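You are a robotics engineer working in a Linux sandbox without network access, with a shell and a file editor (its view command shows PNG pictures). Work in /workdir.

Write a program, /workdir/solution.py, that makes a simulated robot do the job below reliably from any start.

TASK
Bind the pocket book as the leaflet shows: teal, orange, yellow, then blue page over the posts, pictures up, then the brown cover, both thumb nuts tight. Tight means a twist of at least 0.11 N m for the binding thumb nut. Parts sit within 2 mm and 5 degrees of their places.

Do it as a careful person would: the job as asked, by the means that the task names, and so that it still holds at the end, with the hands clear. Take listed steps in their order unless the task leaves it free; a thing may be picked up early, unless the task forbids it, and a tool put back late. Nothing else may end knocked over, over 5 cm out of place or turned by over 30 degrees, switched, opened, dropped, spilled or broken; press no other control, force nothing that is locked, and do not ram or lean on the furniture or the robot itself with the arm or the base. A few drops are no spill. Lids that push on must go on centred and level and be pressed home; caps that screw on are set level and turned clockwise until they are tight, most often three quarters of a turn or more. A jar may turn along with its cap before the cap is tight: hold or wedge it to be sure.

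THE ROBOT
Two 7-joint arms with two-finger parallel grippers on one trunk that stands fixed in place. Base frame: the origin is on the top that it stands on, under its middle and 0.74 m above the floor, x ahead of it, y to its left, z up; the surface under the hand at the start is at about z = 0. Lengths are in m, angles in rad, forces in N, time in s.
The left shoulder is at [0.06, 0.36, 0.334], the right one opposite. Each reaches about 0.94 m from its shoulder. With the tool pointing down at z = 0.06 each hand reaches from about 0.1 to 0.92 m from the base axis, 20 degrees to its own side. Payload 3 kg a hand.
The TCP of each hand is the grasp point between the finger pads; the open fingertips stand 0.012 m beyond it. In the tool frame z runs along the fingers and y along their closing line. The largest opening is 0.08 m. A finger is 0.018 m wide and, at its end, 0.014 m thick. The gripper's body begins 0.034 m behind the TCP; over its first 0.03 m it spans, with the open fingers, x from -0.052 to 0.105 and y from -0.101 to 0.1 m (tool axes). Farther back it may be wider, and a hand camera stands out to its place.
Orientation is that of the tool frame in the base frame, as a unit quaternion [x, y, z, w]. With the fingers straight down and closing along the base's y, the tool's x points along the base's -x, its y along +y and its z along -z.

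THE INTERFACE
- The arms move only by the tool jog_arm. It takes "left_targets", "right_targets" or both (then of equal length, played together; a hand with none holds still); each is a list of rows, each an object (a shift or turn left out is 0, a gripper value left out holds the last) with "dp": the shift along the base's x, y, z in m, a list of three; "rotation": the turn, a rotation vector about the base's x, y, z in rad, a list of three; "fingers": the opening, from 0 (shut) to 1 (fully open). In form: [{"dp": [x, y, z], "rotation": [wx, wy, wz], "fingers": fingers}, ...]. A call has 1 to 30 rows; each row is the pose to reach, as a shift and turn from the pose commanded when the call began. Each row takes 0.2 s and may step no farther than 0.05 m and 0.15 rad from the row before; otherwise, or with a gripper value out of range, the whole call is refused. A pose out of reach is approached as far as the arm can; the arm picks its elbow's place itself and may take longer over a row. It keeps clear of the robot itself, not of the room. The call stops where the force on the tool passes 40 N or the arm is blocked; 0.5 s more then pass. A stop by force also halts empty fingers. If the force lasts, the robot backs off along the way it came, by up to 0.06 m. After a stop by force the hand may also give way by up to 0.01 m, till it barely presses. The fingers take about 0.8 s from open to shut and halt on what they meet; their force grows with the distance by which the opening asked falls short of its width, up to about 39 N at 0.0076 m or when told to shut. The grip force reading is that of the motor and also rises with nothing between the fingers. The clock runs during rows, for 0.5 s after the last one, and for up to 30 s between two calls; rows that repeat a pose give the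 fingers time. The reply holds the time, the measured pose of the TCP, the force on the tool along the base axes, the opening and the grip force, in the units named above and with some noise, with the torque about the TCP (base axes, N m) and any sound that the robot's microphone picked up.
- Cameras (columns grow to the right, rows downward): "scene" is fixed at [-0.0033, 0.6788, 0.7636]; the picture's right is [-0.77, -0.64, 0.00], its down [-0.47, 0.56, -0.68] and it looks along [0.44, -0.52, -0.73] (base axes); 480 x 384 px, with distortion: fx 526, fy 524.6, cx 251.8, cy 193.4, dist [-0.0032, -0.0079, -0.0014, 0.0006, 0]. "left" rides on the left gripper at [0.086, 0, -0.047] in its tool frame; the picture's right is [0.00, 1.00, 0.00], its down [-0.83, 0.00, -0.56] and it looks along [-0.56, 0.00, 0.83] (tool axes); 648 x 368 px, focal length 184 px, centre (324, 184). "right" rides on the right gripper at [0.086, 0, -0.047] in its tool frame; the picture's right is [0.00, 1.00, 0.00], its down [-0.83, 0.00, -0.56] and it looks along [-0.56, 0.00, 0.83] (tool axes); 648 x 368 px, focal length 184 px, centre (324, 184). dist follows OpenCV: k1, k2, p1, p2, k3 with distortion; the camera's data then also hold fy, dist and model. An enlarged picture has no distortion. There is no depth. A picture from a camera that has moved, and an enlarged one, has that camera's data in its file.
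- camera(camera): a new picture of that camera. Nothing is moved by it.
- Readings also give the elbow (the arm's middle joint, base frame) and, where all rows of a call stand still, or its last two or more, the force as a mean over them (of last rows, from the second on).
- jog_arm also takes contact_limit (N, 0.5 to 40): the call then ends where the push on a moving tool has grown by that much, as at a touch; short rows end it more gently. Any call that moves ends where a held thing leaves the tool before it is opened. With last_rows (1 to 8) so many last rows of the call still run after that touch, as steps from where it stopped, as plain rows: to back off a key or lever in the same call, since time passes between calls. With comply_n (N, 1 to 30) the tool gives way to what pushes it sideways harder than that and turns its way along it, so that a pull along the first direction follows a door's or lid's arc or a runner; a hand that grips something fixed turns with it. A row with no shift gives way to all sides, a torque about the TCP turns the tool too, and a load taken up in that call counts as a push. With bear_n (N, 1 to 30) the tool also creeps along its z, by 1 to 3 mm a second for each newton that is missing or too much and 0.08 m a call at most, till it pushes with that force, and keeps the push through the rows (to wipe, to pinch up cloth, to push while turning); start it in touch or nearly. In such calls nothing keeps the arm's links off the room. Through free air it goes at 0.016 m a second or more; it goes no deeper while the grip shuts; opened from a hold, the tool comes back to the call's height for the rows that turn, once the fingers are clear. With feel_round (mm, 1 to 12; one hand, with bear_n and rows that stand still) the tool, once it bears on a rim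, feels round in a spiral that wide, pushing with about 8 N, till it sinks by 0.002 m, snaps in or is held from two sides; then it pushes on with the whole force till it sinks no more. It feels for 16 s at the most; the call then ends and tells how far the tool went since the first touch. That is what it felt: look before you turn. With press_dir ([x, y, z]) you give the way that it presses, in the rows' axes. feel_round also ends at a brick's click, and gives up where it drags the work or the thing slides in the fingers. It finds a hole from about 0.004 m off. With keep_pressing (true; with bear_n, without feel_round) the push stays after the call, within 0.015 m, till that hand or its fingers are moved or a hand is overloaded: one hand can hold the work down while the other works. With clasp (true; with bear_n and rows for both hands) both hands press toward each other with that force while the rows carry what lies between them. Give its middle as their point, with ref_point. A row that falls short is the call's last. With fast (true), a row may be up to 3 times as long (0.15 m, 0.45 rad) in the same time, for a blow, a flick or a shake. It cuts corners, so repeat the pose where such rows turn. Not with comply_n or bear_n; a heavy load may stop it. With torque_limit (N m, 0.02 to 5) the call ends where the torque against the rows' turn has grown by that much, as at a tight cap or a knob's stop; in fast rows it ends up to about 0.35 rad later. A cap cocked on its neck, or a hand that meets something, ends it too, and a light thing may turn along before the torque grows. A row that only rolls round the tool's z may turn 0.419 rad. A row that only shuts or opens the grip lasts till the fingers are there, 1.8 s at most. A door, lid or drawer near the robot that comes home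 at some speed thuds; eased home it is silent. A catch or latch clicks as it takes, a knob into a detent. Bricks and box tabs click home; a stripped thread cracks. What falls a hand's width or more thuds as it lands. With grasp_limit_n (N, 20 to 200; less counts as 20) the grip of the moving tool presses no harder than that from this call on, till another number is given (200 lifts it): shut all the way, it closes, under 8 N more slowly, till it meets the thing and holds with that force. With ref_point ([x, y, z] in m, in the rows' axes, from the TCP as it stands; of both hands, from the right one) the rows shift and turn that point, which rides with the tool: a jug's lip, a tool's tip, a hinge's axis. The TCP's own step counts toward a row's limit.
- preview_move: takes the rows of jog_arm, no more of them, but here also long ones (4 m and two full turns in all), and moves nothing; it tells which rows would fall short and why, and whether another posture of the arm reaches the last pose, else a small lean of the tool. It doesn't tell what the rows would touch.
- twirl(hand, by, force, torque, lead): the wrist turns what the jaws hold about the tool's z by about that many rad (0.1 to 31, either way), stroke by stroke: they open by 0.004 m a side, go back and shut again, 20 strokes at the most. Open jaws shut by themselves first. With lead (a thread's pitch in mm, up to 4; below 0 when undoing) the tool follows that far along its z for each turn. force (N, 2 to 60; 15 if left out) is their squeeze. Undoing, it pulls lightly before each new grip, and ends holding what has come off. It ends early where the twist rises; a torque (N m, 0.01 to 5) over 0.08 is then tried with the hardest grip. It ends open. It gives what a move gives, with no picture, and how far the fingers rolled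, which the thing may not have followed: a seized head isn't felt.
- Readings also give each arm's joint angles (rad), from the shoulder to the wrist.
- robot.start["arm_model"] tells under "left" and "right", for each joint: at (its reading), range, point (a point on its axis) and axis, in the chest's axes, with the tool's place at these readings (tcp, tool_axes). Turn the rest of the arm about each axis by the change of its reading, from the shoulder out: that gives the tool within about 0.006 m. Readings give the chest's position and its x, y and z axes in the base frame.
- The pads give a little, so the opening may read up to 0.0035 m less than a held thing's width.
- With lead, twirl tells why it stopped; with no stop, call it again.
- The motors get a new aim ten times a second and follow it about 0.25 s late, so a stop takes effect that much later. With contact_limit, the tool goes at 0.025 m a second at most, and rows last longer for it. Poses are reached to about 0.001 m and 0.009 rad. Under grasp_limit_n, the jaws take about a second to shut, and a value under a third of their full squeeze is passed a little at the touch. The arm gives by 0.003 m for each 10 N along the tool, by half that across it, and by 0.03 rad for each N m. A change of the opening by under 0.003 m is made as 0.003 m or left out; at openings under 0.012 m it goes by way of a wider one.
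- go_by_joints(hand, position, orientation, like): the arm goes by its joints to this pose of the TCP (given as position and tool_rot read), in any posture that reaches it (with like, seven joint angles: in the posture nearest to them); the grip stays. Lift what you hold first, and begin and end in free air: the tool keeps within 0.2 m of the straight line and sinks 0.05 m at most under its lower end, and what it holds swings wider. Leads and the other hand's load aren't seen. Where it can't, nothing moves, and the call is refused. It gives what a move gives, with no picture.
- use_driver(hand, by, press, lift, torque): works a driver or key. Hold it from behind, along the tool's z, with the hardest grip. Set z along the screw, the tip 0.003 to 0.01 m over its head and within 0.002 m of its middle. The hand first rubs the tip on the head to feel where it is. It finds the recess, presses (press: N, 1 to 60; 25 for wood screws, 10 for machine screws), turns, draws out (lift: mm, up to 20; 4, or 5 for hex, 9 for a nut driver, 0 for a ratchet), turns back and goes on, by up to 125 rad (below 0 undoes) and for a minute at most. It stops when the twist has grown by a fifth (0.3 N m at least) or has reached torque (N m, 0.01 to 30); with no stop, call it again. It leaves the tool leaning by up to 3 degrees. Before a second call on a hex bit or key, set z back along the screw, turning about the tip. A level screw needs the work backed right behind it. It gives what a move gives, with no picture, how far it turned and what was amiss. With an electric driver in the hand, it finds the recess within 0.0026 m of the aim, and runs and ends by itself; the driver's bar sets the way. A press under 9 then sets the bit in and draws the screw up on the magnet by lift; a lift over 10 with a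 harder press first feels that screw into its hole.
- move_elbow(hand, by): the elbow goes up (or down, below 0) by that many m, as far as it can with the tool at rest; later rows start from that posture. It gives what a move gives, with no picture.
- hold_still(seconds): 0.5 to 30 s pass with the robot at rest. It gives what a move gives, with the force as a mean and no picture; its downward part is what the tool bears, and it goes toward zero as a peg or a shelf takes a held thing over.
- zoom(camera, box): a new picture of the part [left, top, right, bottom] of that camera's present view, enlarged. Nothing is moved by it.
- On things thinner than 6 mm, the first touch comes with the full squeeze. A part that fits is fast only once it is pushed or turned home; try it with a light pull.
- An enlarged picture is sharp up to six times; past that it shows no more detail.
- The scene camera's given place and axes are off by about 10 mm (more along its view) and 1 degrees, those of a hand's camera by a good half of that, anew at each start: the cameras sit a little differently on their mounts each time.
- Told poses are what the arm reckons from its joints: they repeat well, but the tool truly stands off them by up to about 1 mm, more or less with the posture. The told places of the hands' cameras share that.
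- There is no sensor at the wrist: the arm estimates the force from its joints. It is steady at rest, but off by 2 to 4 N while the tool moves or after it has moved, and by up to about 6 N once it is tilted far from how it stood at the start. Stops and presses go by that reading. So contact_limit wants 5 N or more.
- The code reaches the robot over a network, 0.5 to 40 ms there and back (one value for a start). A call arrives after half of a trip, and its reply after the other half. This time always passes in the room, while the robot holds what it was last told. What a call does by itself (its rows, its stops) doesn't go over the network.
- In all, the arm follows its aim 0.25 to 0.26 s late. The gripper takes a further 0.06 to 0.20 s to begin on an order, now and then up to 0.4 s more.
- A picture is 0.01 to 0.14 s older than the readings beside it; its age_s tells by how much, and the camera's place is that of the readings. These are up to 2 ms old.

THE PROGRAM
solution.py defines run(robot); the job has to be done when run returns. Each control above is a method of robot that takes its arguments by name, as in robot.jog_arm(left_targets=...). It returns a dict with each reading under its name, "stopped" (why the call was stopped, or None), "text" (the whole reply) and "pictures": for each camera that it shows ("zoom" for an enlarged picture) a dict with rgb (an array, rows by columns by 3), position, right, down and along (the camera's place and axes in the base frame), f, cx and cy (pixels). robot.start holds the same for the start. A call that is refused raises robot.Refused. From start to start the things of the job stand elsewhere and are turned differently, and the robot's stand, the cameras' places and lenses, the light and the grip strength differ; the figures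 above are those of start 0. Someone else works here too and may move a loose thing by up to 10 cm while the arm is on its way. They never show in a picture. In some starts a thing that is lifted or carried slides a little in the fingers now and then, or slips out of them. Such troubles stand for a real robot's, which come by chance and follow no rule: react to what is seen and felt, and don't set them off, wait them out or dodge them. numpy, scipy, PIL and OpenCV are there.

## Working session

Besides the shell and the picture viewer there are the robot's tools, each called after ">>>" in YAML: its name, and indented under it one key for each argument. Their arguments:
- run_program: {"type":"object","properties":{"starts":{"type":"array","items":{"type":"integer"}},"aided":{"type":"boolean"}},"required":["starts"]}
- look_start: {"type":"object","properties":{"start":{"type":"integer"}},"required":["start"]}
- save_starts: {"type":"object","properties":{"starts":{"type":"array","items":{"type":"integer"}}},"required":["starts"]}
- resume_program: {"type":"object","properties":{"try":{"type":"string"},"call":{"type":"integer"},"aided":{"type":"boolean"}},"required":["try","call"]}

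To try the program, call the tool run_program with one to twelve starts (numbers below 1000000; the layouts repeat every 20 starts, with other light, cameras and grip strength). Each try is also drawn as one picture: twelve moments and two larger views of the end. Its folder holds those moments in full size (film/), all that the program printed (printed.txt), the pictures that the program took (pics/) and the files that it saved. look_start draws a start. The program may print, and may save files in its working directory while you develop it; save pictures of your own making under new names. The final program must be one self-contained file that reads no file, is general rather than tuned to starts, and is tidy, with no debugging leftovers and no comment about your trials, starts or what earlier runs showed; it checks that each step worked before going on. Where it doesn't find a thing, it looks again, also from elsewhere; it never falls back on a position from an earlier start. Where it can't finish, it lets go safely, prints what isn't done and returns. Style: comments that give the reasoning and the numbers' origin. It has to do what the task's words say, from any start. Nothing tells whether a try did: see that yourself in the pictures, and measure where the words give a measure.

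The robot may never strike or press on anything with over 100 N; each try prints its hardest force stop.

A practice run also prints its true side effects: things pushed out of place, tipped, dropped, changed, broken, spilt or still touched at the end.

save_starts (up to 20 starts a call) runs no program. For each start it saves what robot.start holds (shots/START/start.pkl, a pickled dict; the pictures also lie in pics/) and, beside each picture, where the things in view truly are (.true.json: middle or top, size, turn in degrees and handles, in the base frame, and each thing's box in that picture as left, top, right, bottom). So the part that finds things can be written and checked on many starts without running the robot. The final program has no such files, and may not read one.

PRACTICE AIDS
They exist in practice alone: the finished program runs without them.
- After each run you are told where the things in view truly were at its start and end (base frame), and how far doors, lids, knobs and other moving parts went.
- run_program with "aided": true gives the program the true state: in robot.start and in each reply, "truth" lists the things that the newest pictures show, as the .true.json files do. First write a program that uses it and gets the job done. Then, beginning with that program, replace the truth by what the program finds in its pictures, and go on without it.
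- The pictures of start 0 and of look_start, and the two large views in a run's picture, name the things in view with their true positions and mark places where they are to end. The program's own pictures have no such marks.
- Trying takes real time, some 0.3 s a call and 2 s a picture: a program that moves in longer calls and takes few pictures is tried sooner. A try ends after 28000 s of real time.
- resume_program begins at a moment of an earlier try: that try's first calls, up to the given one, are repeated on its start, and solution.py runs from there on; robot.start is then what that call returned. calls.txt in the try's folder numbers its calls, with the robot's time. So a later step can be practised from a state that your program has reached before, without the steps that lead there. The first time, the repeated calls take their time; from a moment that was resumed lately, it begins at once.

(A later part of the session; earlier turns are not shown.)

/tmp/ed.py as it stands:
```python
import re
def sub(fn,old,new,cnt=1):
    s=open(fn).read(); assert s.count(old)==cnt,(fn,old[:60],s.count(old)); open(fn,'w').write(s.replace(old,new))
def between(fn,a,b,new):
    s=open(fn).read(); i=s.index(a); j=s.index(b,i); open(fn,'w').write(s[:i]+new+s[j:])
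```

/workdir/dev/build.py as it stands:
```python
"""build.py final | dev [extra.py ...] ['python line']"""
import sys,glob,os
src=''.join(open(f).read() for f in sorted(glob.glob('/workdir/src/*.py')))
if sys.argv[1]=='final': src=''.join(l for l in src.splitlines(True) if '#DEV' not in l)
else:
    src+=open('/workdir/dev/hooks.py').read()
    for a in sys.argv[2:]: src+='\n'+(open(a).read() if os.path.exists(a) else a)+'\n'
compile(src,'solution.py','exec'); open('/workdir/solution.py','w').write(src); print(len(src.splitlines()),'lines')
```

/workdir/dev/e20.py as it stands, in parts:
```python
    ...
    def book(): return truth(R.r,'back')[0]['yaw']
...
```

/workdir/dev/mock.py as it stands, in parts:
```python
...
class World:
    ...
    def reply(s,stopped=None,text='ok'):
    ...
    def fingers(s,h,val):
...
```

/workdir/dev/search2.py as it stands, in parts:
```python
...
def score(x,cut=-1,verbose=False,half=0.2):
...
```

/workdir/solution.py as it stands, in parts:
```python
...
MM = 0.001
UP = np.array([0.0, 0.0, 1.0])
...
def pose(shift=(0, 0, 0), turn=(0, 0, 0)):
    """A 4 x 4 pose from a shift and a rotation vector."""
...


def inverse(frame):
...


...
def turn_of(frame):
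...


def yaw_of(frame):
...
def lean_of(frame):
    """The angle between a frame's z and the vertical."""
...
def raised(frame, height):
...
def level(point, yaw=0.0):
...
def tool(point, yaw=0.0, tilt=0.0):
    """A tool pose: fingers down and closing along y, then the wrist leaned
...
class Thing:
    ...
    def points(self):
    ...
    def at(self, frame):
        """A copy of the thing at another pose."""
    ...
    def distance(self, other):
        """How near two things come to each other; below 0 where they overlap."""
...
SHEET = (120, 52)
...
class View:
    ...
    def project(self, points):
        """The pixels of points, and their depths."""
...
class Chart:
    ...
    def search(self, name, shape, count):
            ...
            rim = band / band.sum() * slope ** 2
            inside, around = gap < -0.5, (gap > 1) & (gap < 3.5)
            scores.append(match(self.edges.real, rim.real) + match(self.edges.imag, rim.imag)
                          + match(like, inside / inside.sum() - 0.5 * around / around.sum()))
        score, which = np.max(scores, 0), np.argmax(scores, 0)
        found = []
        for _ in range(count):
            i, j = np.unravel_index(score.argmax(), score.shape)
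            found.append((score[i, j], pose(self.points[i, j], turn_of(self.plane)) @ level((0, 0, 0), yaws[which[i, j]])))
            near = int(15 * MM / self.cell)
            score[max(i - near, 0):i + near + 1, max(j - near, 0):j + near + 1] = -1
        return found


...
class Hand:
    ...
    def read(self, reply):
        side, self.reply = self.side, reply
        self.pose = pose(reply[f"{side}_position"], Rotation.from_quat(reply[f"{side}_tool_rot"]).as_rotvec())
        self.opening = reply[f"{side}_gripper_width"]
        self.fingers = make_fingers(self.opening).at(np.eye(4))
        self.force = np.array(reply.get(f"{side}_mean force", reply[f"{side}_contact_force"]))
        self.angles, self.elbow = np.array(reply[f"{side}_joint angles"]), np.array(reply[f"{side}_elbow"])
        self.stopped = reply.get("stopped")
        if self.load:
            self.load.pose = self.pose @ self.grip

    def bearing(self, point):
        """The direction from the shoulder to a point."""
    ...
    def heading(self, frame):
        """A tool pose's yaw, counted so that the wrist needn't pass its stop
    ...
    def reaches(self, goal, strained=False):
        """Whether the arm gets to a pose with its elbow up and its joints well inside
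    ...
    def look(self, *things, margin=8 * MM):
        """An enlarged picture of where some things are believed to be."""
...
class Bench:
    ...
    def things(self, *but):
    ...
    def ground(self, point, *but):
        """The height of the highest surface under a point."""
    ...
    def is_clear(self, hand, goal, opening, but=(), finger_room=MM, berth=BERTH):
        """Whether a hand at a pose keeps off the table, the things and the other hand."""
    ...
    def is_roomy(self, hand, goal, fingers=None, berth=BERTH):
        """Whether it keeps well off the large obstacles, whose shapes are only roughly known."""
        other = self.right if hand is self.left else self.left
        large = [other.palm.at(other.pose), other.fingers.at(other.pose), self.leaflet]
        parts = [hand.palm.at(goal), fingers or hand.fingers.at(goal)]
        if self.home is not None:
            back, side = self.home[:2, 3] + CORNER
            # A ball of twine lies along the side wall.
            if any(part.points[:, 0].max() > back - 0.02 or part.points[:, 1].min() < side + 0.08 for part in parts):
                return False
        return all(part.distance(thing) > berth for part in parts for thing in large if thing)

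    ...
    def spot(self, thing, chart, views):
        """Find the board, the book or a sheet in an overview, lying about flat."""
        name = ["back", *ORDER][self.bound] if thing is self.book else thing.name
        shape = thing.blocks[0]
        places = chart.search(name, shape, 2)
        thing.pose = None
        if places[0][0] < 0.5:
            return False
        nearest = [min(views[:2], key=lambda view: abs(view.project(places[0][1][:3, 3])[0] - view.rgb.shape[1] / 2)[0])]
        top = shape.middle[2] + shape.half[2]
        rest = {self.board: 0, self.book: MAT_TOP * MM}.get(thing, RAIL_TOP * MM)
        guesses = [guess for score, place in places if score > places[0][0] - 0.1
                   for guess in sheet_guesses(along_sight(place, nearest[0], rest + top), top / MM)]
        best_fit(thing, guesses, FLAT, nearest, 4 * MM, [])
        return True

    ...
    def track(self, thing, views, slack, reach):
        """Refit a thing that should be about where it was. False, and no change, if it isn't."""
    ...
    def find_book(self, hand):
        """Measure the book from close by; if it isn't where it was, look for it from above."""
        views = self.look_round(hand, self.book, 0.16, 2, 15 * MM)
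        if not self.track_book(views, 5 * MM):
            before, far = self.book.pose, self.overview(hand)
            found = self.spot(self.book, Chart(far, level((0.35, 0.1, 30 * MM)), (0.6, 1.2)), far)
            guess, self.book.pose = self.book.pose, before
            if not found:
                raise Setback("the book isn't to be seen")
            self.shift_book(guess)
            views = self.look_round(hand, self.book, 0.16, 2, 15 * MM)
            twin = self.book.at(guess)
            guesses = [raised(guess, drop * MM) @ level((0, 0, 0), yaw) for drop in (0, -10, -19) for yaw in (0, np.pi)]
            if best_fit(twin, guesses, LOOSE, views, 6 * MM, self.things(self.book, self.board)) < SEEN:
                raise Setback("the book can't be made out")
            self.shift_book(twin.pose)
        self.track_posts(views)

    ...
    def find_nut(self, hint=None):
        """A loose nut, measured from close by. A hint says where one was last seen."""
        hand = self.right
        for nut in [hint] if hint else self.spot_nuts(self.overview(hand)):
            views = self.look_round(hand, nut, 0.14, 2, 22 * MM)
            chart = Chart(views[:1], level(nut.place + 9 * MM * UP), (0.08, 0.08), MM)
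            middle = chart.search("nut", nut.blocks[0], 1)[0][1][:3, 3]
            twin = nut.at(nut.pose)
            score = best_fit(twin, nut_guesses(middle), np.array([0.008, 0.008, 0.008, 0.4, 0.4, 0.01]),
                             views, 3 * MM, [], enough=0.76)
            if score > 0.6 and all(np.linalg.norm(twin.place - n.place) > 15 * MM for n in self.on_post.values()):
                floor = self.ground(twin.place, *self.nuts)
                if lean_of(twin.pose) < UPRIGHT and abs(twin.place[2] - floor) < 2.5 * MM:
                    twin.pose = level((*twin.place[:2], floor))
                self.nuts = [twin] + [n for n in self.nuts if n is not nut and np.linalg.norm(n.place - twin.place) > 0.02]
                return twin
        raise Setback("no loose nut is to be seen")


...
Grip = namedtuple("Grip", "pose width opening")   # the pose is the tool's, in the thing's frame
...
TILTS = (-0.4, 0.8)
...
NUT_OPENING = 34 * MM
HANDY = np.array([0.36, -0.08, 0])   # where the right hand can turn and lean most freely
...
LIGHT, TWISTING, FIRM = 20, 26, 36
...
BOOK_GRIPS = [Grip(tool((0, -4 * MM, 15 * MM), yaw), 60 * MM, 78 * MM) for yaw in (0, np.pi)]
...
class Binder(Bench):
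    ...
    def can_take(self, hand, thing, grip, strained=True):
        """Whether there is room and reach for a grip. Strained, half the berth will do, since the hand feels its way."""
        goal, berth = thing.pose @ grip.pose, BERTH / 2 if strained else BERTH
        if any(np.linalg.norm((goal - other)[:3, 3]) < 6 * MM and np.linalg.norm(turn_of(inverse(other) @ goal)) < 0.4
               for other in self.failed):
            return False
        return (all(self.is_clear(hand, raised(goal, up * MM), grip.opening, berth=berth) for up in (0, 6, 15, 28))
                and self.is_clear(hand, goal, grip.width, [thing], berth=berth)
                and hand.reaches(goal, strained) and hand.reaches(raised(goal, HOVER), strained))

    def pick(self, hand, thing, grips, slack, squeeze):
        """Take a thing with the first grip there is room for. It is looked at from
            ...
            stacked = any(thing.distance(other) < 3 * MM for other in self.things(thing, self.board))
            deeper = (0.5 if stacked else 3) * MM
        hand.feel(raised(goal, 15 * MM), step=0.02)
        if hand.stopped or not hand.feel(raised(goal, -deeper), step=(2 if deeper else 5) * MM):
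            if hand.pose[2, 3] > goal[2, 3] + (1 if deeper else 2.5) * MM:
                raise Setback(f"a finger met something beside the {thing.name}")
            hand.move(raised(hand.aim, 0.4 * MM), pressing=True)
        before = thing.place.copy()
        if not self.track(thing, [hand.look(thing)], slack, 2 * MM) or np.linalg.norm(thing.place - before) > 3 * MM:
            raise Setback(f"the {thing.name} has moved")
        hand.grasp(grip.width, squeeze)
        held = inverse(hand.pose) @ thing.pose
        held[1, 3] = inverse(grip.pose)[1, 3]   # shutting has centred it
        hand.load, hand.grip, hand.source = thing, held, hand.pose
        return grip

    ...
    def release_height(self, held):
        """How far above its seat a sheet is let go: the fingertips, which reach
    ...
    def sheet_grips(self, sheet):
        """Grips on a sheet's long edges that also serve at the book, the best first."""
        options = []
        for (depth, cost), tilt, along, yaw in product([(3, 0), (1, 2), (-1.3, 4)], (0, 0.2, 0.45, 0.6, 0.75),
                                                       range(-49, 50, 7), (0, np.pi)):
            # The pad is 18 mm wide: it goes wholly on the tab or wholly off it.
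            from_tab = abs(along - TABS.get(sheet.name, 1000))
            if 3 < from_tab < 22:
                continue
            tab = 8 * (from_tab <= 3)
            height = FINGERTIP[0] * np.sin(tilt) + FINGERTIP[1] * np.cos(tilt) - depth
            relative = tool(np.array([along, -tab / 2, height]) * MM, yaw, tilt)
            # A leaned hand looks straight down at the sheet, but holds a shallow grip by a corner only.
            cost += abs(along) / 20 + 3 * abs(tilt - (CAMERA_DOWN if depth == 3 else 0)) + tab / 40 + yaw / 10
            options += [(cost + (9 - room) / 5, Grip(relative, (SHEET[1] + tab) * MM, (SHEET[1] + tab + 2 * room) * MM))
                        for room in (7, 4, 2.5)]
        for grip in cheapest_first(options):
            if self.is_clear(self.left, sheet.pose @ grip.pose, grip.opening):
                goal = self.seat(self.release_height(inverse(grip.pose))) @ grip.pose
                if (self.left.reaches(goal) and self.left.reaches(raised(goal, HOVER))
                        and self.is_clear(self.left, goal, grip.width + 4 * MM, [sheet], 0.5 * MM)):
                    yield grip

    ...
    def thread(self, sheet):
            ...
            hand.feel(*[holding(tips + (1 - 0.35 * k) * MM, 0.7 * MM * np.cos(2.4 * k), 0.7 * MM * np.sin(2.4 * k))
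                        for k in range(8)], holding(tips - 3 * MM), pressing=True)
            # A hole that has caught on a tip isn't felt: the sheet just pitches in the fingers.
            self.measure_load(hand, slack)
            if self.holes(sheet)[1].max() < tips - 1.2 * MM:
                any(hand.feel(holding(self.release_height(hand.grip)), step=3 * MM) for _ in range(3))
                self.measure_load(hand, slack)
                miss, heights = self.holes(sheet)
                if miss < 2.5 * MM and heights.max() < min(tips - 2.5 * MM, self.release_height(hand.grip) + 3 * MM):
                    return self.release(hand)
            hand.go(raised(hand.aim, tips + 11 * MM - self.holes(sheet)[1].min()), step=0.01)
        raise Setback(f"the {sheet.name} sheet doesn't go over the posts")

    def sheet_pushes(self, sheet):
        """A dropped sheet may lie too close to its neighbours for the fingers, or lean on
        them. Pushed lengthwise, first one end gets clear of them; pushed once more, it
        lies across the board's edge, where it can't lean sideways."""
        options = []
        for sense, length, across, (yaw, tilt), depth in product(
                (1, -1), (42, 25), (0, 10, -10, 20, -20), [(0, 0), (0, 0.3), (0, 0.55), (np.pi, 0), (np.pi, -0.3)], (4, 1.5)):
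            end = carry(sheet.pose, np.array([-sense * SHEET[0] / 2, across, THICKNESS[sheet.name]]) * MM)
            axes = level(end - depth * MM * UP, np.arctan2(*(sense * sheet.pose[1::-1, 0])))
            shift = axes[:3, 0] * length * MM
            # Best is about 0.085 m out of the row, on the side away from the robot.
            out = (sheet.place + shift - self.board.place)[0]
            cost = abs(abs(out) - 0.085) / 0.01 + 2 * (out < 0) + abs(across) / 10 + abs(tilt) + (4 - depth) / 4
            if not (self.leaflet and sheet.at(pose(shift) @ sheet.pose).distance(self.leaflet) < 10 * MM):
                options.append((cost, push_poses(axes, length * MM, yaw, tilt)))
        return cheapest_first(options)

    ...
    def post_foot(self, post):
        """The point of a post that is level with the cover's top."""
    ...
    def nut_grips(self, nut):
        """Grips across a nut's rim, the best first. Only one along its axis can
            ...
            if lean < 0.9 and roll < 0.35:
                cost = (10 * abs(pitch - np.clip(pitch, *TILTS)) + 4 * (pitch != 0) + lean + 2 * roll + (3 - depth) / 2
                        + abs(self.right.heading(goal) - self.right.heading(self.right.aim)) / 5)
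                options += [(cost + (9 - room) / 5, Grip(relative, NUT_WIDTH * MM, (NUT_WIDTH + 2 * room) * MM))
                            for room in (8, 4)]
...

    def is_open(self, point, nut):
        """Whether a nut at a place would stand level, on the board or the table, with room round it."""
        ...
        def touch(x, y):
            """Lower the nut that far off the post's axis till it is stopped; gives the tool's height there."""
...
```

```bash
cd /workdir; sed -n 341,712p src/f_job.py
```

```text
        """Ways to push a nut out of a tight spot; those that end in the open come first."""
        options = []
        for heading, length in product(np.radians(np.arange(0, 360, 30)), (25 * MM, 45 * MM, 70 * MM)):
            axes = level(carry(nut.pose, (0, 0, 8 * MM)), heading)
            axes = axes @ pose((carry(inverse(axes), nut.points)[:, 0].min(), 0, 0))
            path = [nut.at(pose(way * axes[:3, 0] + MM * UP) @ nut.pose) for way in np.arange(length, 5 * MM, -10 * MM)]
            if all(twin.distance(thing) > 0 for twin in path for thing in [*self.things(nut), self.leaflet] if thing):
                cost = 10 * (not self.is_open(path[0].place, nut)) + np.linalg.norm(path[0].place - HANDY) / 0.03
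                options += [(cost + abs(across) / 3 + abs(up + 2) / 3 + 3 * tilt,
                             push_poses(axes @ pose((0, across * MM, up * MM)), length, yaw, -tilt))
                            for across, up, yaw, tilt in product((0, -5, 5), (-2, 2), np.arange(4) * np.pi / 2, (0, 0.3))]
        return cheapest_first(options)

    def standing_poses(self, nut):
        """Tool poses that set the held nut down in the open, as nearly upright as the hand can."""
        hand = self.right
        tilt = np.clip(np.arctan2(hand.grip[0, 2], -hand.grip[2, 2]), *TILTS)
        spots = [HANDY + (x, y, 0) for x, y in product(np.arange(-8, 9) * 0.025, repeat=2)]
        for spot in sorted(spots, key=lambda spot: np.linalg.norm(spot - HANDY) + np.linalg.norm(spot - nut.place) / 2):
            if not self.is_open(spot, nut):
                continue
            for yaw in sorted(hand.bearing(spot) + np.arange(-3, 7) / 2, key=lambda y: abs(y - hand.heading(hand.aim))):
                goal = tool((0, 0, 0), yaw, tilt)
                lowest = min(part.points[:, 2].min() for part in (nut.at(goal @ hand.grip), hand.fingers.at(goal)))
                goal = pose(spot + (self.ground(spot, nut) + 1.2 * MM - lowest) * UP - (*(goal @ hand.grip)[:2, 3], 0)) @ goal
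                if hand.reaches(goal) and hand.reaches(raised(goal, 0.06)) and self.is_clear(hand, goal, NUT_OPENING, [nut]):
                    dev_note("stand", p6(goal @ hand.grip), round(tilt, 2))  #DEV
                    yield goal
                    break

    def offer_nut(self, nut, post):
        """Put the held nut on a post. False if it doesn't sit true in the fingers."""
        hand = self.right
        slack = np.array([0.7 * MM, 0.7 * MM, 0.7 * MM, 0.05, 0.05, 0.01])
        tip = (POST_TOP - stack_height(self.bound)) * MM

        def over_post(height, x=0, y=0):
            upright = tool((0, 0, 0), hand.bearing(self.post_foot(post)) + STROKE[0])
            return pose(self.post_foot(post) + height * UP - (upright @ hand.grip)[:3, 3]) @ upright @ pose((x, y, 0))

        def touch(x, y):
            """Lower the nut that far off the post's axis till it is stopped; gives the tool's height there."""
            hand.go(over_post(tip + 3 * MM, x, y))
            hand.feel(over_post(tip - 9 * MM, x, y), step=1.5 * MM, pressing=True)
            dev_note("touch", x, y, round((hand.pose - over_post(tip))[2, 3] * 1000, 2), str(hand.stopped)[:20])  #DEV
            if hand.opening < 10 * MM:
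                raise Setback("the nut has slipped out of the fingers")
            return hand.pose[2, 3]

        self.travel(hand, over_post(tip + 14 * MM), step=0.03)
        # The hole catches the tip from about 1.3 mm off. The least sure is the nut's place across the pads.
        for x, y in [(0, 5), (-1.3, -5), (1.3, 5), (0, -5)]:
            self.measure_load(hand, slack)
            dev_note("held nut", p6(hand.grip), round(lean_of(nut.pose), 3))  #DEV
            if lean_of(nut.pose) > 0.07 or np.linalg.norm(hand.grip[:2, 3]) > 4 * MM or hand.grip[2, 3] > 22 * MM:
                return False
            views = [hand.look(self.book)]
            if not self.track_book(views, 3 * MM):
                raise Setback("the book has moved")
            self.track_posts(views)
            # 5 mm off the axis the collar's underside lands on the tip. From that
            # height a nut slides 2 to 3 mm down the post before the thread stops it.
            on_tip = touch(0, y * MM)
            if abs(on_tip - over_post(tip)[2, 3]) < 2.5 * MM:
                hand.go(over_post(tip + 3 * MM, 0, y * MM))
                if 1.4 * MM < on_tip - touch(x * MM, 0) < 3.8 * MM:
                    hand.load = None
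                    self.nuts.remove(nut)
                    self.on_post[post] = nut
                    return True
            hand.go(raised(hand.aim, (over_post(tip + 14 * MM) - hand.aim)[2, 3]), step=0.01)
        return False

    def measure_gap(self, post):
        """How far a nut on its post stands off the cover, to about 0.7 mm. One view can't
        tell the nut's height from its distance, but the book in it tells where the post is."""
        nut = self.on_post[post]
        views = [self.right.look(self.book, nut, margin=12 * MM)]
        if not (self.track_book(views, 3 * MM) or self.track_book(views, 8 * MM)):
            raise Setback("the book has moved")
        nut.pose = level((*self.post_foot(post)[:2], nut.place[2]))
        # The cover has some play on the posts, and so has a nut on its first threads.
        seen = any(self.track(nut, views, np.array([play, play, 2 * MM, 0.01, 0.01, 0.01]), 2 * MM) for play in (0.05 * MM, MM))
        if not seen or np.linalg.norm((nut.place - self.post_foot(post))[:2]) > 2.5 * MM:
            raise Setback("the nut isn't to be seen on its post")
        return nut.place[2] - self.post_foot(post)[2]

    def meet_nut(self, post, heading):
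        """Bring the open fingers round a nut on its post, and give its gap."""
        hand, nut = self.right, self.on_post[post]
        # Fingers that have just let go of it are better centred on it than the camera can tell.
        slack = 2.5 * MM if np.linalg.norm((nut.place - hand.aim[:3, 3])[:2]) < 8 * MM else 0

        def around():
            middle = hand.aim[:2, 3] if np.linalg.norm((nut.place - hand.aim[:3, 3])[:2]) < slack else nut.place[:2]
            # The fingertips go 8 mm down the rim, which leaves them room over the cover's gears.
            return tool((*middle, nut.place[2] + (NUT_HEIGHT + 4.3) * MM), heading)

        if hand.shut:
            hand.set_fingers(NUT_OPENING)
        if np.linalg.norm((around() - hand.aim)[:3, 3]) > 8 * MM:
            slack = 0
            self.travel(hand, raised(around(), 12 * MM), opening=NUT_OPENING)
            if not hand.feel(around()):
                raise Setback("a finger met something beside the nut")
        else:
            hand.go(around())
        gap = self.measure_gap(post)
        if np.linalg.norm((around() - hand.pose)[:3, 3]) > 1.2 * MM:
            hand.go(around())
        return gap

    def run_down(self, post):
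        """Spin a nut down in long strokes. The book lies loose and would spin along
        with a seated nut, so this ends about 0.8 mm short."""
        hand, nut = self.right, self.on_post[post]
        first, last = hand.bearing(nut.place) + np.array(STROKE)
        gaps = []
        for _ in range(12):
            # The errors of the views from a stroke's two ends largely cancel.
            gap = np.mean([*gaps, self.meet_nut(post, first)])
            dev_note("gap", round(gap * 1000, 2), dev_rel(nut))  #DEV
            if gap < 1.1 * MM:
                return hand.go(raised(hand.aim, HOVER))
            hand.grasp(NUT_WIDTH * MM, FIRM)
            turn, start = min(first - last, (gap - 0.8 * MM) / PITCH), tool(hand.aim[:3, 3], first)
            end = raised(start @ level((0, 0, 0), turn), -turn * PITCH)
            # Aiming 2.5 mm deeper pushes with 5 N, which starts the thread and keeps the book still.
            # Under that the hand also gives way by a sixth as much, away from its shoulder.
            push = pose(-2.5 * MM * (UP + level((0, 0, 0), hand.bearing(nut.place))[:3, 0] / 6))
            if not hand.move(push @ start, push @ end, pressing=True):
                raise Setback(f"the stroke was stopped: {hand.stopped}")
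            hand.move(end, opening=NUT_OPENING, pressing=True)
            hand.set_fingers(NUT_OPENING)
            nut.pose = raised(nut.pose, -turn * PITCH)
            gaps = [self.measure_gap(post)]
        raise Setback("the nut doesn't run down")

    def check_post(self, post):
        """See whether there is a nut on a post; one may have been left or have dropped there."""
        self.on_post.pop(post, None)
        nut = make_nut().at(level(self.post_foot(post) + 2.5 * MM * UP))
        views = self.look_round(self.right, nut, 0.14, 2, 10 * MM)
        if (self.track(nut, views, np.array([MM, MM, 3 * MM, 0.1, 0.1, 0.01]), 3 * MM)
                and np.linalg.norm((nut.place - self.post_foot(post))[:2]) < 2 * MM):
            self.on_post[post] = nut

    def fit_nut(self, post, anew):
        """Fetch a nut, put it on a post and run it most of the way down."""
        hand, nut = self.right, None
        if anew:
            self.find_book(hand)
            self.check_post(post)
        # A long stroke walks the book by a millimetre or two; it has to stay on its mat.
        self.slide_book(self.home, 15 * MM)
        for _ in range(6):
            if post in self.on_post:
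                return self.run_down(post)
            nut = self.find_nut(nut)
            try:
                grip = self.pick(hand, nut, self.nut_grips, np.array([3 * MM, 3 * MM, 0.3 * MM, 0.03, 0.03, 0.01]), FIRM)
            except Cramped:
                self.push(nut, self.nut_pushes(nut), [hand])
                raise
            if not (grip.pose[2, 2] < -0.999 and self.offer_nut(nut, post)):
                hand.go(raised(hand.aim, 20 * MM))
                self.put_down(hand, self.standing_poses(nut))
        raise Setback("the nut doesn't get onto its post")

    # ------------------------------------------------------------ tightening

    def slide_book(self, goal, tolerance):
        """Move the book on its mat till it is within a tolerance of a pose; two degrees count as a millimetre."""
        hand = self.right
        for _ in range(4):
            miss = np.linalg.norm((self.book.pose - goal)[:2, 3]) + 0.03 * abs(yaw_of(inverse(goal) @ self.book.pose))
            dev_note("book miss", round(miss * 1000, 1))  #DEV
            if miss < tolerance:
                return
            grips = [grip for grip in BOOK_GRIPS if all(hand.reaches(end @ grip.pose) for end in (self.book.pose, goal))]
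            if not grips:
                raise Setback("the right hand can't reach the book's middle")
            grip = min(grips, key=lambda grip: abs(hand.heading(self.book.pose @ grip.pose) - hand.heading(hand.aim)))
            self.travel(hand, raised(self.book.pose @ grip.pose, HOVER), opening=grip.opening)
            if not self.track_book([hand.look(self.book, margin=15 * MM)], 4 * MM):
                raise Setback("the book isn't where it was")
            if not hand.feel(self.book.pose @ grip.pose):
                raise Setback("a finger met something beside the book")
            hand.grasp(grip.width, LIGHT)
            # It is eased off the mat a little, or lifted over the mat's edge if it has got off it.
            height = goal[2, 3] + (0.5 * MM if abs(goal[2, 3] - self.book.place[2]) < 3 * MM else 6 * MM)
            hand.go(*[raised(end, height - end[2, 3]) @ grip.pose for end in (self.book.pose, goal)], step=0.01)
            hand.move(goal @ grip.pose, pressing=True)
            self.shift_book(goal)
            self.release(hand)
            if not self.track_book([hand.look(self.book, margin=15 * MM)], 4 * MM):
                raise Setback("the book hasn't come along")
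        raise Setback("the book doesn't stay where it is put")

    def hold_way(self, post, book):
        """The left hand's poses on its way in to hold the book at a pose: from the
        side, since the right hand is in front of it and the leaflet behind."""
        axes = book @ level((0, 0, 0), np.pi * post)
        return [axes @ pose(shift) @ inverse(axes) @ book @ BOOK_HOLDS[post]
                for shift in [(0.02, 0.2, 0.15), (0.02, 0.1, 0.1), (0.02, 0, 0.06), (0, 0, 0)]]

    def work_pose(self, post):
        """How the book is to lie for tightening a nut: with that nut toward the robot,
        and turned so that the left wrist, which leans the other way, misses the leaflet."""
        def room(book):
            palm = self.left.palm.at(book @ BOOK_HOLDS[post])
            return min(palm.distance(self.leaflet), 10 * MM) if self.leaflet else 0

        poses = [level(self.home[:3, 3] - (back * MM, 0, 0), yaw + np.pi * post)
                 for back, yaw in product((10, 20, 28), (0.4, 0.5, 0.3, 0.6, 0.7, 0.2))]
        for book in sorted(poses, key=room, reverse=True):
            if (all(self.left.reaches(goal) for goal in self.hold_way(post, book))
                    and any(self.right.reaches(book @ grip.pose) for grip in BOOK_GRIPS)):
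                dev_note("work pose", p6(book), "room", round(room(book) * 1000))  #DEV
                return book
        raise Setback("there is no way to hold the book with both hands")

    def pinch_cover(self):
        """Shut the left hand on the book, as deep as the tabs allow. With a pad
        on a tab it would hold that page alone, and the cover would be loose."""
        hand = self.left
        for _ in range(7):
            hand.set_fingers(0, FIRM)
            dev_note("pinch", round(hand.opening * 1000, 1), p6(inverse(self.book.pose) @ hand.pose))  #DEV
            if hand.opening < (SHEET[1] + 1) * MM:
                return self.check_hold()
            hand.set_fingers(hand.FULL_OPENING)
            hand.go(hand.aim @ pose((0, 0, -0.9 * MM)))
        raise Setback("the left hand doesn't get past the tabs")

    def check_hold(self):
        if self.left.opening < (SHEET[1] - 3.5) * MM:
            raise Setback("the book isn't in the left hand's grip")

    def short_stroke(self):
        """Take the nut between the fingers, turn it clockwise and go back with them open.
        True if the pads slipped. They then ride over the corners between the rim's facets,
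        which opens and shuts them by 0.45 mm; five steps sample that at five phases."""
        hand, start = self.right, self.right.aim
        hand.grasp(NUT_WIDTH * MM, TWISTING)
        widths = [hand.opening]
        for turn in np.linspace(0, SHORT_STROKE, 6)[1:]:
            if not hand.move(start @ level((0, 0, 0), turn), pressing=True):
                raise Setback(f"the stroke was stopped: {hand.stopped}")
            widths.append(hand.opening)
        hand.set_fingers(NUT_OPENING)
        self.left.read(hand.reply)
        self.check_hold()
        dev_stroke(self, 5, widths)  #DEV
        if not hand.move(raised(start, -SHORT_STROKE * PITCH), pressing=True):
            raise Setback(f"the hand was stopped on its way back: {hand.stopped}")
        # A nut that follows the pads may settle between them once, but doesn't both open and shut them.
        return min(np.diff(widths).max(), -np.diff(widths).min()) > 0.12 * MM

    def turn_tight(self, gap):
        """The arm's torque reading is too coarse for 0.11 N m, so the grip serves as a torque
        limiter: the nut is turned till the pads slip in two strokes running. Should the opening
        read too coarsely to show that, it is given more strokes than its thread has left."""
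        slips = []
        # The stack gives by 0.8 mm under the nut, and the gap may be 1 mm more than measured.
        for _ in range(int((gap + 3 * MM) / (SHORT_STROKE * PITCH))):
            slips.append(self.short_stroke())
            if slips[-2:] == [True, True]:
                print(f"The pads slip on the nut after {len(slips) - 2} strokes.")
                if len(slips) > 3:
                    self.tight.clear()   # the pages are squeezed further, which eases the other nut
                return

    def tighten(self, post, anew):
        """Hold the book with the left hand and turn a nut tight with the right."""
        right, left, nut = self.right, self.left, self.on_post[post]
        self.rest(left)
        if anew:
            self.find_book(right)
        self.slide_book(self.work_pose(post), 4 * MM)
        # The strokes run to both sides of where the hands' bodies lie parallel.
        middle = np.arctan2(*((self.book.pose @ BOOK_HOLDS[post])[:3, 3] - self.post_foot(post))[1::-1])
        self.meet_nut(post, middle)
        way = self.hold_way(post, self.book.pose)
        self.travel(left, way[0], opening=left.FULL_OPENING)
        if not left.can_pass(*way[1:]):
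            raise Setback("the left hand can't get to the book")
        try:
            left.go(*way[1:3])
            if not left.feel(way[3]):
                raise Setback("the left hand met something on its way to the book")
            self.pinch_cover()
            dev_note("holding", round(left.opening * 1000, 1), left.force, left.elbow)  #DEV
            # Taking hold has moved the book a little.
            self.measure_gap(post)
            right.go(tool((*nut.place[:2], right.aim[2, 3]), middle + SHORT_STROKE / 2))
            gap = self.meet_nut(post, middle + SHORT_STROKE / 2)
            dev_note("gap", round(gap * 1000, 2), dev_rel(nut))  #DEV
            self.turn_tight(gap)
            nut.place[2] = self.post_foot(post)[2]
            gap = self.measure_gap(post)
            dev_note("gap at end", round(gap * 1000, 2), dev_rel(nut))  #DEV
            # A crossed thread would stick 4 mm up; with the book partly hidden the gap is good to 2 mm.
            if gap > 2.5 * MM:
                raise Setback("the nut has stuck before it is down on the cover")
            self.tight.add(post)
        finally:
            if right.shut:
                right.set_fingers(NUT_OPENING)
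            left.set_fingers(left.FULL_OPENING)
            left.go(*[goal for goal in way[2::-1] if goal[2, 3] > left.aim[2, 3] - 5 * MM] or way[:1])
            self.rest(left)
        right.go(raised(right.aim, HOVER))

    def put_book_back(self, anew):
        self.rest(self.left)
        if anew:
            self.find_book(self.right)
        self.slide_book(self.home, 1.5 * MM)

    # ------------------------------------------------------------ all of it

    def ready_right(self):
        """Calibrate the right camera, also from both ends of the long strokes."""
        hand, point = self.right, self.book.place + (0, 0, 0.095)
        self.overview(hand)
        self.calibrate(hand, also=[tool(point, hand.bearing(point) + yaw) for yaw in STROKE])

    def work(self):
        # The hands start close over the leaflet's top.
        for hand in (self.left, self.right):
            hand.go(raised(hand.aim, 0.06))
        self.rest(self.right)
        self.persist(self.left, lambda anew: self.survey(), 3)
        dev_stage(self, "pages")  #DEV
        for name in ORDER[self.bound:]:
            self.persist(self.left, lambda anew: self.bind(name, anew), 14)
        self.rest(self.left)
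        dev_stage(self, "nuts")  #DEV
        self.persist(self.right, lambda anew: self.ready_right(), 3)
        for post in range(len(POSTS)):
            self.persist(self.right, lambda anew: self.fit_nut(post, anew), 10)
        dev_stage(self, "tighten")  #DEV
        # The nuts are turned by turns till one is found still tight after the other.
        try:
            for post in (0, 1) * 4:
                self.persist(self.right, lambda anew: self.tighten(post, anew), 4)
                if len(self.tight) == len(POSTS):
                    return
            raise Setback("the nuts don't stay tight")
        finally:
            self.persist(self.right, self.put_book_back, 3)

    def leave(self):
        """Let go of all and take the hands away."""
        for hand in (self.right, self.left):
            try:
                self.withdraw(hand)
                self.rest(hand)
            except (Setback, hand.robot.Refused) as setback:
                print(f"The {hand.side} hand couldn't be taken to its rest: {setback}")


def run(robot):
    binder = Binder(robot)
    try:
        binder.work()
        print("The book is bound, and both nuts are tight.")
    except (Setback, robot.Refused) as setback:
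        print(f"Stopped: {setback}. Not on the posts: {', '.join(ORDER[binder.bound:]) or 'nothing'}. "
              f"Nuts not tight: {len(POSTS) - len(binder.tight)}.")
    binder.leave()
```

```bash
cd /workdir; cp -r src dev/src_v5; cat > /tmp/tidy.py <<'EOF'
import sys; sys.path.insert(0,'/tmp')
from ed import sub
A,B,C,D,E,F=[f'/workdir/src/{n}.py' for n in 'a_parts b_sight c_search d_hand e_bench f_job'.split()]
s=open(A).read()
doc='''"""Bind the pocket book: four pages and the cover over two posts, then two thumb nuts.

All things are found with the hands' cameras: first by colour and outline from
above, then to a few tenths of a millimetre by fitting a model's edges to close
pictures. The cameras' mounts are calibrated on the book along the way.

The left hand pinches each sheet by its long edges and threads it. The right
hand puts each nut on its post and runs it down. Then the left hand holds the
book while the right one turns each nut till its pads slip, and at last the book
is slid back to the middle of its mat.

Each step is checked by sight or touch. One that has failed raises a Setback:
the hand then puts down what it holds, looks anew and tries again.
"""

'''
open(A,'w').write(doc+s)
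sub(C,'''            found.append((score[i, j], pose(self.points[i, j], turn_of(self.plane)) @ level((0, 0, 0), yaws[which[i, j]])))
''','''            place = pose(self.points[i, j], turn_of(self.plane)) @ level((0, 0, 0), yaws[which[i, j]])
            found.append((score[i, j], place))
''')
sub(D,'''        self.force = np.array(reply.get(f"{side}_mean force", reply[f"{side}_contact_force"]))
''','''        self.force = np.array(reply.get(f"{side}_mean force", reply[f"{side}_contact_force"]))  #DEV
''')
sub(E,'''            if any(part.points[:, 0].max() > back - 0.02 or part.points[:, 1].min() < side + 0.08 for part in parts):
''','''            points = np.concatenate([part.points for part in parts])
            if points[:, 0].max() > back - 0.02 or points[:, 1].min() < side + 0.08:
''')
sub(E,'''        nearest = [min(views[:2], key=lambda view: abs(view.project(places[0][1][:3, 3])[0] - view.rgb.shape[1] / 2)[0])]
''','''        middle = places[0][1][:3, 3]
        nearest = [min(views[:2], key=lambda view: abs(view.project(middle)[0][0] - view.centre_column))]
''')
sub(E,"view.centre_column","view.rgb.shape[1] / 2")
sub(E,'''            guesses = [raised(guess, drop * MM) @ level((0, 0, 0), yaw) for drop in (0, -10, -19) for yaw in (0, np.pi)]
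''','''            # It may lie on the mat, on the board or on the table.
            guesses = [raised(guess, (floor - MAT_TOP) * MM) @ level((0, 0, 0), yaw)
                       for floor in (MAT_TOP, BOARD_TOP, 0) for yaw in (0, np.pi)]
''')
sub(E,'''                self.nuts = [twin] + [n for n in self.nuts if n is not nut and np.linalg.norm(n.place - twin.place) > 0.02]
''','''                self.nuts = [twin] + [other for other in self.nuts
                                      if other is not nut and np.linalg.norm(other.place - twin.place) > 0.02]
''')
sub(F,'''        """Whether there is room and reach for a grip. Strained, half the berth will do, since the hand feels its way."""
''','''        """Whether there is room and reach for a grip. Strained, half the berth
        will do, since the hand feels its way."""
''')
sub(F,'''        if any(np.linalg.norm((goal - other)[:3, 3]) < 6 * MM and np.linalg.norm(turn_of(inverse(other) @ goal)) < 0.4
               for other in self.failed):
''','''        if any(np.linalg.norm((goal - other)[:3, 3]) < 6 * MM
               and np.linalg.norm(turn_of(inverse(other) @ goal)) < 0.4 for other in self.failed):
''')
sub(F,'''        if not self.track(thing, [hand.look(thing)], slack, 2 * MM) or np.linalg.norm(thing.place - before) > 3 * MM:
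''','''        seen = self.track(thing, [hand.look(thing)], slack, 2 * MM)
        if not seen or np.linalg.norm(thing.place - before) > 3 * MM:
''')
sub(F,'''            options += [(cost + (9 - room) / 5, Grip(relative, (SHEET[1] + tab) * MM, (SHEET[1] + tab + 2 * room) * MM))
                        for room in (7, 4, 2.5)]
''','''            width = SHEET[1] + tab
            options += [(cost + (9 - room) / 5, Grip(relative, width * MM, (width + 2 * room) * MM))
                        for room in (7, 4, 2.5)]
''')
sub(F,'''                if miss < 2.5 * MM and heights.max() < min(tips - 2.5 * MM, self.release_height(hand.grip) + 3 * MM):
''','''                highest = min(tips - 2.5 * MM, self.release_height(hand.grip) + 3 * MM)
                if miss < 2.5 * MM and heights.max() < highest:
''')
sub(F,'''        for sense, length, across, (yaw, tilt), depth in product(
                (1, -1), (42, 25), (0, 10, -10, 20, -20), [(0, 0), (0, 0.3), (0, 0.55), (np.pi, 0), (np.pi, -0.3)], (4, 1.5)):
''','''        stances = [(0, 0), (0, 0.3), (0, 0.55), (np.pi, 0), (np.pi, -0.3)]
        for sense, length, across, (yaw, tilt), depth in product((1, -1), (42, 25), (0, 10, -10, 20, -20),
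                                                                 stances, (4, 1.5)):
''')
sub(F,'''                cost = (10 * abs(pitch - np.clip(pitch, *TILTS)) + 4 * (pitch != 0) + lean + 2 * roll + (3 - depth) / 2
                        + abs(self.right.heading(goal) - self.right.heading(self.right.aim)) / 5)
''','''                cost = (10 * abs(pitch - np.clip(pitch, *TILTS)) + 4 * (pitch != 0) + lean + 2 * roll
                        + (3 - depth) / 2 + abs(self.right.heading(goal) - self.right.heading(self.right.aim)) / 5)
''')
sub(F,'''            path = [nut.at(pose(way * axes[:3, 0] + MM * UP) @ nut.pose) for way in np.arange(length, 5 * MM, -10 * MM)]
            if all(twin.distance(thing) > 0 for twin in path for thing in [*self.things(nut), self.leaflet] if thing):
''','''            path = [nut.at(pose(way * axes[:3, 0] + MM * UP) @ nut.pose)
                    for way in np.arange(length, 5 * MM, -10 * MM)]
            if all(twin.distance(thing) > 0 for twin in path for thing in obstacles):
''')
sub(F,'''        """Ways to push a nut out of a tight spot; those that end in the open come first."""
        options = []
''','''        """Ways to push a nut out of a tight spot; those that end in the open come first."""
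        options, obstacles = [], [thing for thing in [*self.things(nut), self.leaflet] if thing]
''')
sub(F,'''                            for across, up, yaw, tilt in product((0, -5, 5), (-2, 2), np.arange(4) * np.pi / 2, (0, 0.3))]
''','''                            for across, up, tilt in product((0, -5, 5), (-2, 2), (0, 0.3))
                            for yaw in np.arange(4) * np.pi / 2]
''')
sub(F,'''        for spot in sorted(spots, key=lambda spot: np.linalg.norm(spot - HANDY) + np.linalg.norm(spot - nut.place) / 2):
            if not self.is_open(spot, nut):
                continue
            for yaw in sorted(hand.bearing(spot) + np.arange(-3, 7) / 2, key=lambda y: abs(y - hand.heading(hand.aim))):
                goal = tool((0, 0, 0), yaw, tilt)
                lowest = min(part.points[:, 2].min() for part in (nut.at(goal @ hand.grip), hand.fingers.at(goal)))
                goal = pose(spot + (self.ground(spot, nut) + 1.2 * MM - lowest) * UP - (*(goal @ hand.grip)[:2, 3], 0)) @ goal
                if hand.reaches(goal) and hand.reaches(raised(goal, 0.06)) and self.is_clear(hand, goal, NUT_OPENING, [nut]):
''','''        spots.sort(key=lambda spot: np.linalg.norm(spot - HANDY) + np.linalg.norm(spot - nut.place) / 2)
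        for spot in spots:
            if not self.is_open(spot, nut):
                continue
            yaws = hand.bearing(spot) + np.arange(-3, 7) / 2
            for yaw in sorted(yaws, key=lambda yaw: abs(yaw - hand.heading(hand.aim))):
                goal = tool((0, 0, 0), yaw, tilt)
                held = nut.at(goal @ hand.grip)
                lowest = min(part.points[:, 2].min() for part in (held, hand.fingers.at(goal)))
                goal[:3, 3] = (*(spot - held.place)[:2], self.ground(spot, nut) + 1.2 * MM - lowest)
                if (hand.reaches(goal) and hand.reaches(raised(goal, 0.06))
                        and self.is_clear(hand, goal, NUT_OPENING, [nut])):
''')
sub(F,'''            return pose(self.post_foot(post) + height * UP - (upright @ hand.grip)[:3, 3]) @ upright @ pose((x, y, 0))
''','''            upright[:3, 3] = self.post_foot(post) + height * UP - (upright @ hand.grip)[:3, 3]
            return upright @ pose((x, y, 0))
''')
sub(F,'''            if lean_of(nut.pose) > 0.07 or np.linalg.norm(hand.grip[:2, 3]) > 4 * MM or hand.grip[2, 3] > 22 * MM:
''','''            if lean_of(nut.pose) > 0.07 or np.hypot(*hand.grip[:2, 3]) > 4 * MM or hand.grip[2, 3] > 22 * MM:
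''')
sub(F,'''        seen = any(self.track(nut, views, np.array([play, play, 2 * MM, 0.01, 0.01, 0.01]), 2 * MM) for play in (0.05 * MM, MM))
''','''        seen = any(self.track(nut, views, np.array([play, play, 2 * MM, 0.01, 0.01, 0.01]), 2 * MM)
                   for play in (0.05 * MM, MM))
''')
sub(F,'''            try:
                grip = self.pick(hand, nut, self.nut_grips, np.array([3 * MM, 3 * MM, 0.3 * MM, 0.03, 0.03, 0.01]), FIRM)
''','''            try:
                grip = self.pick(hand, nut, self.nut_grips, slack, FIRM)
''')
sub(F,'''        hand, nut = self.right, None
        if anew:
''','''        hand, nut = self.right, None
        slack = np.array([3 * MM, 3 * MM, 0.3 * MM, 0.03, 0.03, 0.01])
        if anew:
''')
sub(F,'''        """Move the book on its mat till it is within a tolerance of a pose; two degrees count as a millimetre."""
''','''        """Move the book on its mat till it is within a tolerance of a pose;
        two degrees count as a millimetre."""
''')
sub(F,'''            miss = np.linalg.norm((self.book.pose - goal)[:2, 3]) + 0.03 * abs(yaw_of(inverse(goal) @ self.book.pose))
''','''            stray = inverse(goal) @ self.book.pose
            miss = np.hypot(*stray[:2, 3]) + 0.03 * abs(yaw_of(stray))
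''')
sub(F,'''            grips = [grip for grip in BOOK_GRIPS if all(hand.reaches(end @ grip.pose) for end in (self.book.pose, goal))]
''','''            grips = [grip for grip in BOOK_GRIPS
                     if all(hand.reaches(end @ grip.pose) for end in (self.book.pose, goal))]
''')
sub(F,'''            grip = min(grips, key=lambda grip: abs(hand.heading(self.book.pose @ grip.pose) - hand.heading(hand.aim)))
''','''            heading = hand.heading(hand.aim)
            grip = min(grips, key=lambda grip: abs(hand.heading(self.book.pose @ grip.pose) - heading))
''')
EOF
python3 /tmp/tidy.py && python3 dev/build.py final && awk 'length>116 {print FILENAME": "FNR": "length": "$0}' solution.py; grep -n "\.force" solution.py; python3 -m pyflakes solution.py 2>&1 | head; diff <(cat dev/src_v5/*.py) <(cat src/*.py) | grep -c '^[<>]'
```

```text
1874 lines
python3.13: No module named pyflakes
105
```

```bash
cd /workdir; cat dev/mock.py | head -60; wc -l dev/mock.py
```

```text
"""mock world: kinematic robot + truth-based vision.  python3 dev/mock.py layout [scenario] [-v]"""
import sys,glob,pickle,json,time,traceback,os
os.environ['OMP_NUM_THREADS']='1'; os.environ['OPENBLAS_NUM_THREADS']='1'
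import numpy as np
exec(open('/workdir/dev/plan.py').read())
VERB[0]='-v' in sys.argv
W=None
def dev_note(*a):
    if VERB[0]: print('%3d %5.1f'%(W.calls,W.clock),*['%s@%s'%(x.name,None if x.pose is None else np.round(p6(x.pose),1)) if isinstance(x,Thing) else x for x in a])
def dev_view(*a): pass
def dev_rel(n): return ''
def dev_stroke(j,s,w): dev_note('  stroke',s,np.round(np.array(w)*1000,1))
HOOK={}
def dev_stage(j,s):
    dev_note('STAGE',s); W.stages.append((s,int(W.clock)))
    if s in HOOK: HOOK[s](j)
TILTED={1:pose((.217,-.0337,.0052),np.radians([-66.8,-12.1,134.7])),17:pose((.3777,-.0927,.011),np.radians([-1.6,90,1.6]))}
def raised_nut(t): return t.at(raised(t.pose,4*MM))
DENSE=np.array([(r*np.cos(a),r*np.sin(a),z) for a in np.arange(0,6.28,.3) for r,z in [(10.9,4.4),(10.9,7),(10.9,10),(10.9,13.4),(6,0),(6,2),(5,14)]])*MM
class World:
    class Refused(Exception): pass
    def __init__(s,n,seed=0):
        s.rng=np.random.default_rng(seed); s.start=pickle.load(open(f'/workdir/shots/{n}/start.pkl','rb'))
        b,N=setup(n,0); s.calls=s.clock=0; s.stages=[]; s.warn={}; s.drops=[]; s.dropper=None; s.nutdrops=0
        s.board,s.book,s.sheets,s.leaflet,s.bound=b.board,b.book,b.sheets,b.leaflet,0
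        s.home=b.home; s.nuts=[]
        for t in N:
            c=np.array(t['centre'])
            if t['tilt']<5: P=level((c[0],c[1],c[2]-.007))
            elif n in TILTED: P=TILTED[n]
            else:
                P=level(c,np.radians(t['yaw']+ (0 if n==19 else 180)) if n==19 else 0)@pose(turn=(0,np.radians(t['tilt']),0))@pose((0,0,-.007))
            s.nuts.append(make_nut().at(P))
            s.nuts[-1].pose=raised(P,max(0,-s.nuts[-1].points[:,2].min()))
        if len(s.nuts)<2: s.nuts.append(make_nut().at(level((.23,-.1,.009))))
        s.gaps={}   # id(nut) -> [post,gap]
        s.h={k:Hand(s,k) for k in('left','right')}
        for h in s.h.values(): h.held=None; h.cmd=h.pose.copy()
        s.ymin=0
    def all(s): return [s.board,s.book,*s.sheets.values(),*s.nuts]
    def note(s,w):
        if w not in s.warn: s.warn[w]=s.calls; dev_note('!!',w)
    def reply(s,stopped=None,text='ok'):
        s.calls+=1; r=dict(stopped=stopped,text=text,clock=s.clock)
        for k,h in s.h.items():
            r.update({k+'_position':h.pose[:3,3].copy(),k+'_tool_rot':Rotation.from_matrix(h.pose[:3,:3]).as_quat(),k+'_gripper_width':h.opening+getattr(h,'ripple',0),
                      k+'_contact_force':[0,0,0],k+'_joint angles':h.angles,k+'_elbow':h.elbow})
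        return r
    def ik(s,h,angles,goal):
        a,e=h.posture(angles,goal,False); lo,hi=h.model['range'].T
        if a is not None and (np.minimum(a-lo,hi-a)>0).all(): return a,e
        g=angles.copy(); g[[2,4]]=0; a,e=h.posture(g,goal,True)
        if a is not None and (np.minimum(a-lo,hi-a)>0).all() and np.abs(a-angles).max()<.9: return a,e
        return None,None
    def rows(s,kw):
        side='left' if 'left_targets' in kw else 'right'; h=s.h[side]; out=[]
        for t in kw[side+'_targets']:
            P=pose(turn=t.get('rotation',(0,0,0)))@h.cmd; P[:3,3]=h.cmd[:3,3]+t.get('dp',(0,0,0)); out.append((P,t.get('fingers')))
        assert len(out)<=30
        return h,out
221 dev/mock.py
```

```bash
cd /workdir; tail -32 dev/mock.py | cut -c1-200; (timeout 500 python3 dev/mock.py 18,1,4 > /tmp/m1.txt 2>&1 &  timeout 500 python3 dev/mock.py 7 drop > /tmp/m2.txt 2>&1; timeout 300 python3 dev/mock.py 3 nut > /tmp/m3.txt 2>&1; wait); cut -c1-300 /tmp/m1.txt /tmp/m2.txt /tmp/m3.txt | tail -60
```

```text
        c=carry(t.pose,t.blocks[0].middle); eye=s.eye
        c=c+(eye-c)*(s.plane[2,3]-c[2])/(eye-c)[2]
        if (np.abs(c-s.plane[:3,3])[:2]<np.array(s.size)/2).all(): out.append((1.5,level(c,0 if name=='nut' else yaw_of(t.pose))))
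    return (out or [(0,s.plane)])[:count]
Chart.__init__,Chart.search=_ci,_cs
def find_leaflet(chart): return W.leaflet
def tones(rgb): return np.zeros((2,2,3))
def trial(n,scen='',seed=0):
    global W
    W=World(n,seed); t0=time.time(); out=[]
    import builtins; pr=builtins.print
    globals()['print']=lambda *a,**k: (out.append(' '.join(map(str,a))) if not VERB[0] else pr(*a))
    HOOK.clear()
    if scen=='nut':
        W.nutdrops=3
        def stop(j): raise KeyboardInterrupt
        HOOK['tighten']=stop
    if 'drop' in scen:
        W.dropper=lambda w,t,P: len(w.drops)<4 and P[2,3]>.05 and np.linalg.norm((t.place-w.book.place)[:2])>.05 and w.rng.random()<.06
        def stop(j): raise KeyboardInterrupt
        HOOK['nuts']=stop
    try: run(W)
    except KeyboardInterrupt: pass
    except Exception: out.append(traceback.format_exc()[-700:])
    globals()['print']=pr
    print(f'L{n} {scen}{seed} bound {W.bound} gaps',[round(g[1]*1000,1) for g in W.gaps.values()],'book off %.1f'%(np.linalg.norm((W.book.place-W.home[:3,3]))*1000),'t',int(W.clock),'calls',W.calls,'e
    from collections import Counter
    for l,c in Counter(out).items():
        if 'both nuts are tight' not in l: print('     ',c,'x',l[:800],flush=True)
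if __name__=='__main__':
    A=[a for a in sys.argv[1:] if a!='-v']
    for n in A[0].split(','): trial(int(n)%20,A[1] if len(A)>1 else '',int(n)//20)
L18 0 bound 5 gaps [-0.5, -0.5] book off 0.5 t 857 calls 687 elbow -0.38/-0.57 cpu 25  {'left HITS palm': 346, 'right HITS palm': 349}
      2 x The pads slip on the nut after 13 strokes.
      1 x The pads slip on the nut after 0 strokes.
L1 0 bound 5 gaps [-0.5, -0.5] book off 0.1 t 807 calls 635 elbow -0.38/-0.57 cpu 23  {'left HITS palm': 358, 'right HITS palm': 361}
      2 x The pads slip on the nut after 9 strokes.
      1 x The pads slip on the nut after 0 strokes.
L4 0 bound 5 gaps [-0.5, -0.5] book off 0.1 t 810 calls 642 elbow -0.44/-0.68 cpu 21  {'left HITS palm': 332, 'right HITS palm': 335}
      1 x The pads slip on the nut after 13 strokes.
      1 x The pads slip on the nut after 9 strokes.
      1 x The pads slip on the nut after 0 strokes.
L7 drop0 bound 5 gaps [] book off 0.0 t 174 calls 165 elbow -0.39/-0.53 cpu 7 ['yellow'] 
      1 x Setback: the left hand was stopped: the held thing left the tool
L3 nut0 bound 5 gaps [] book off 0.0 t 1979 calls 1851 elbow -0.45/-0.62 cpu 112 [[-77, -6, 1, 90], [-27, 5, 34, 180], [13, 126, 4, 180]] 
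      3 x Setback: the right hand was stopped: the held thing left the tool
      7 x Setback: the nut doesn't get onto its post
      1 x Stopped: 10 tries failed. Not on the posts: nothing. Nuts not tight: 2.
```

```bash
cd /workdir; python3 dev/build.py final; md5sum solution.py; cp solution.py dev/final_v6.py; cp -r src dev/src_v6
```

```text
1874 lines
62a908060d37030a79dd7e2839a6cb5e  solution.py
```

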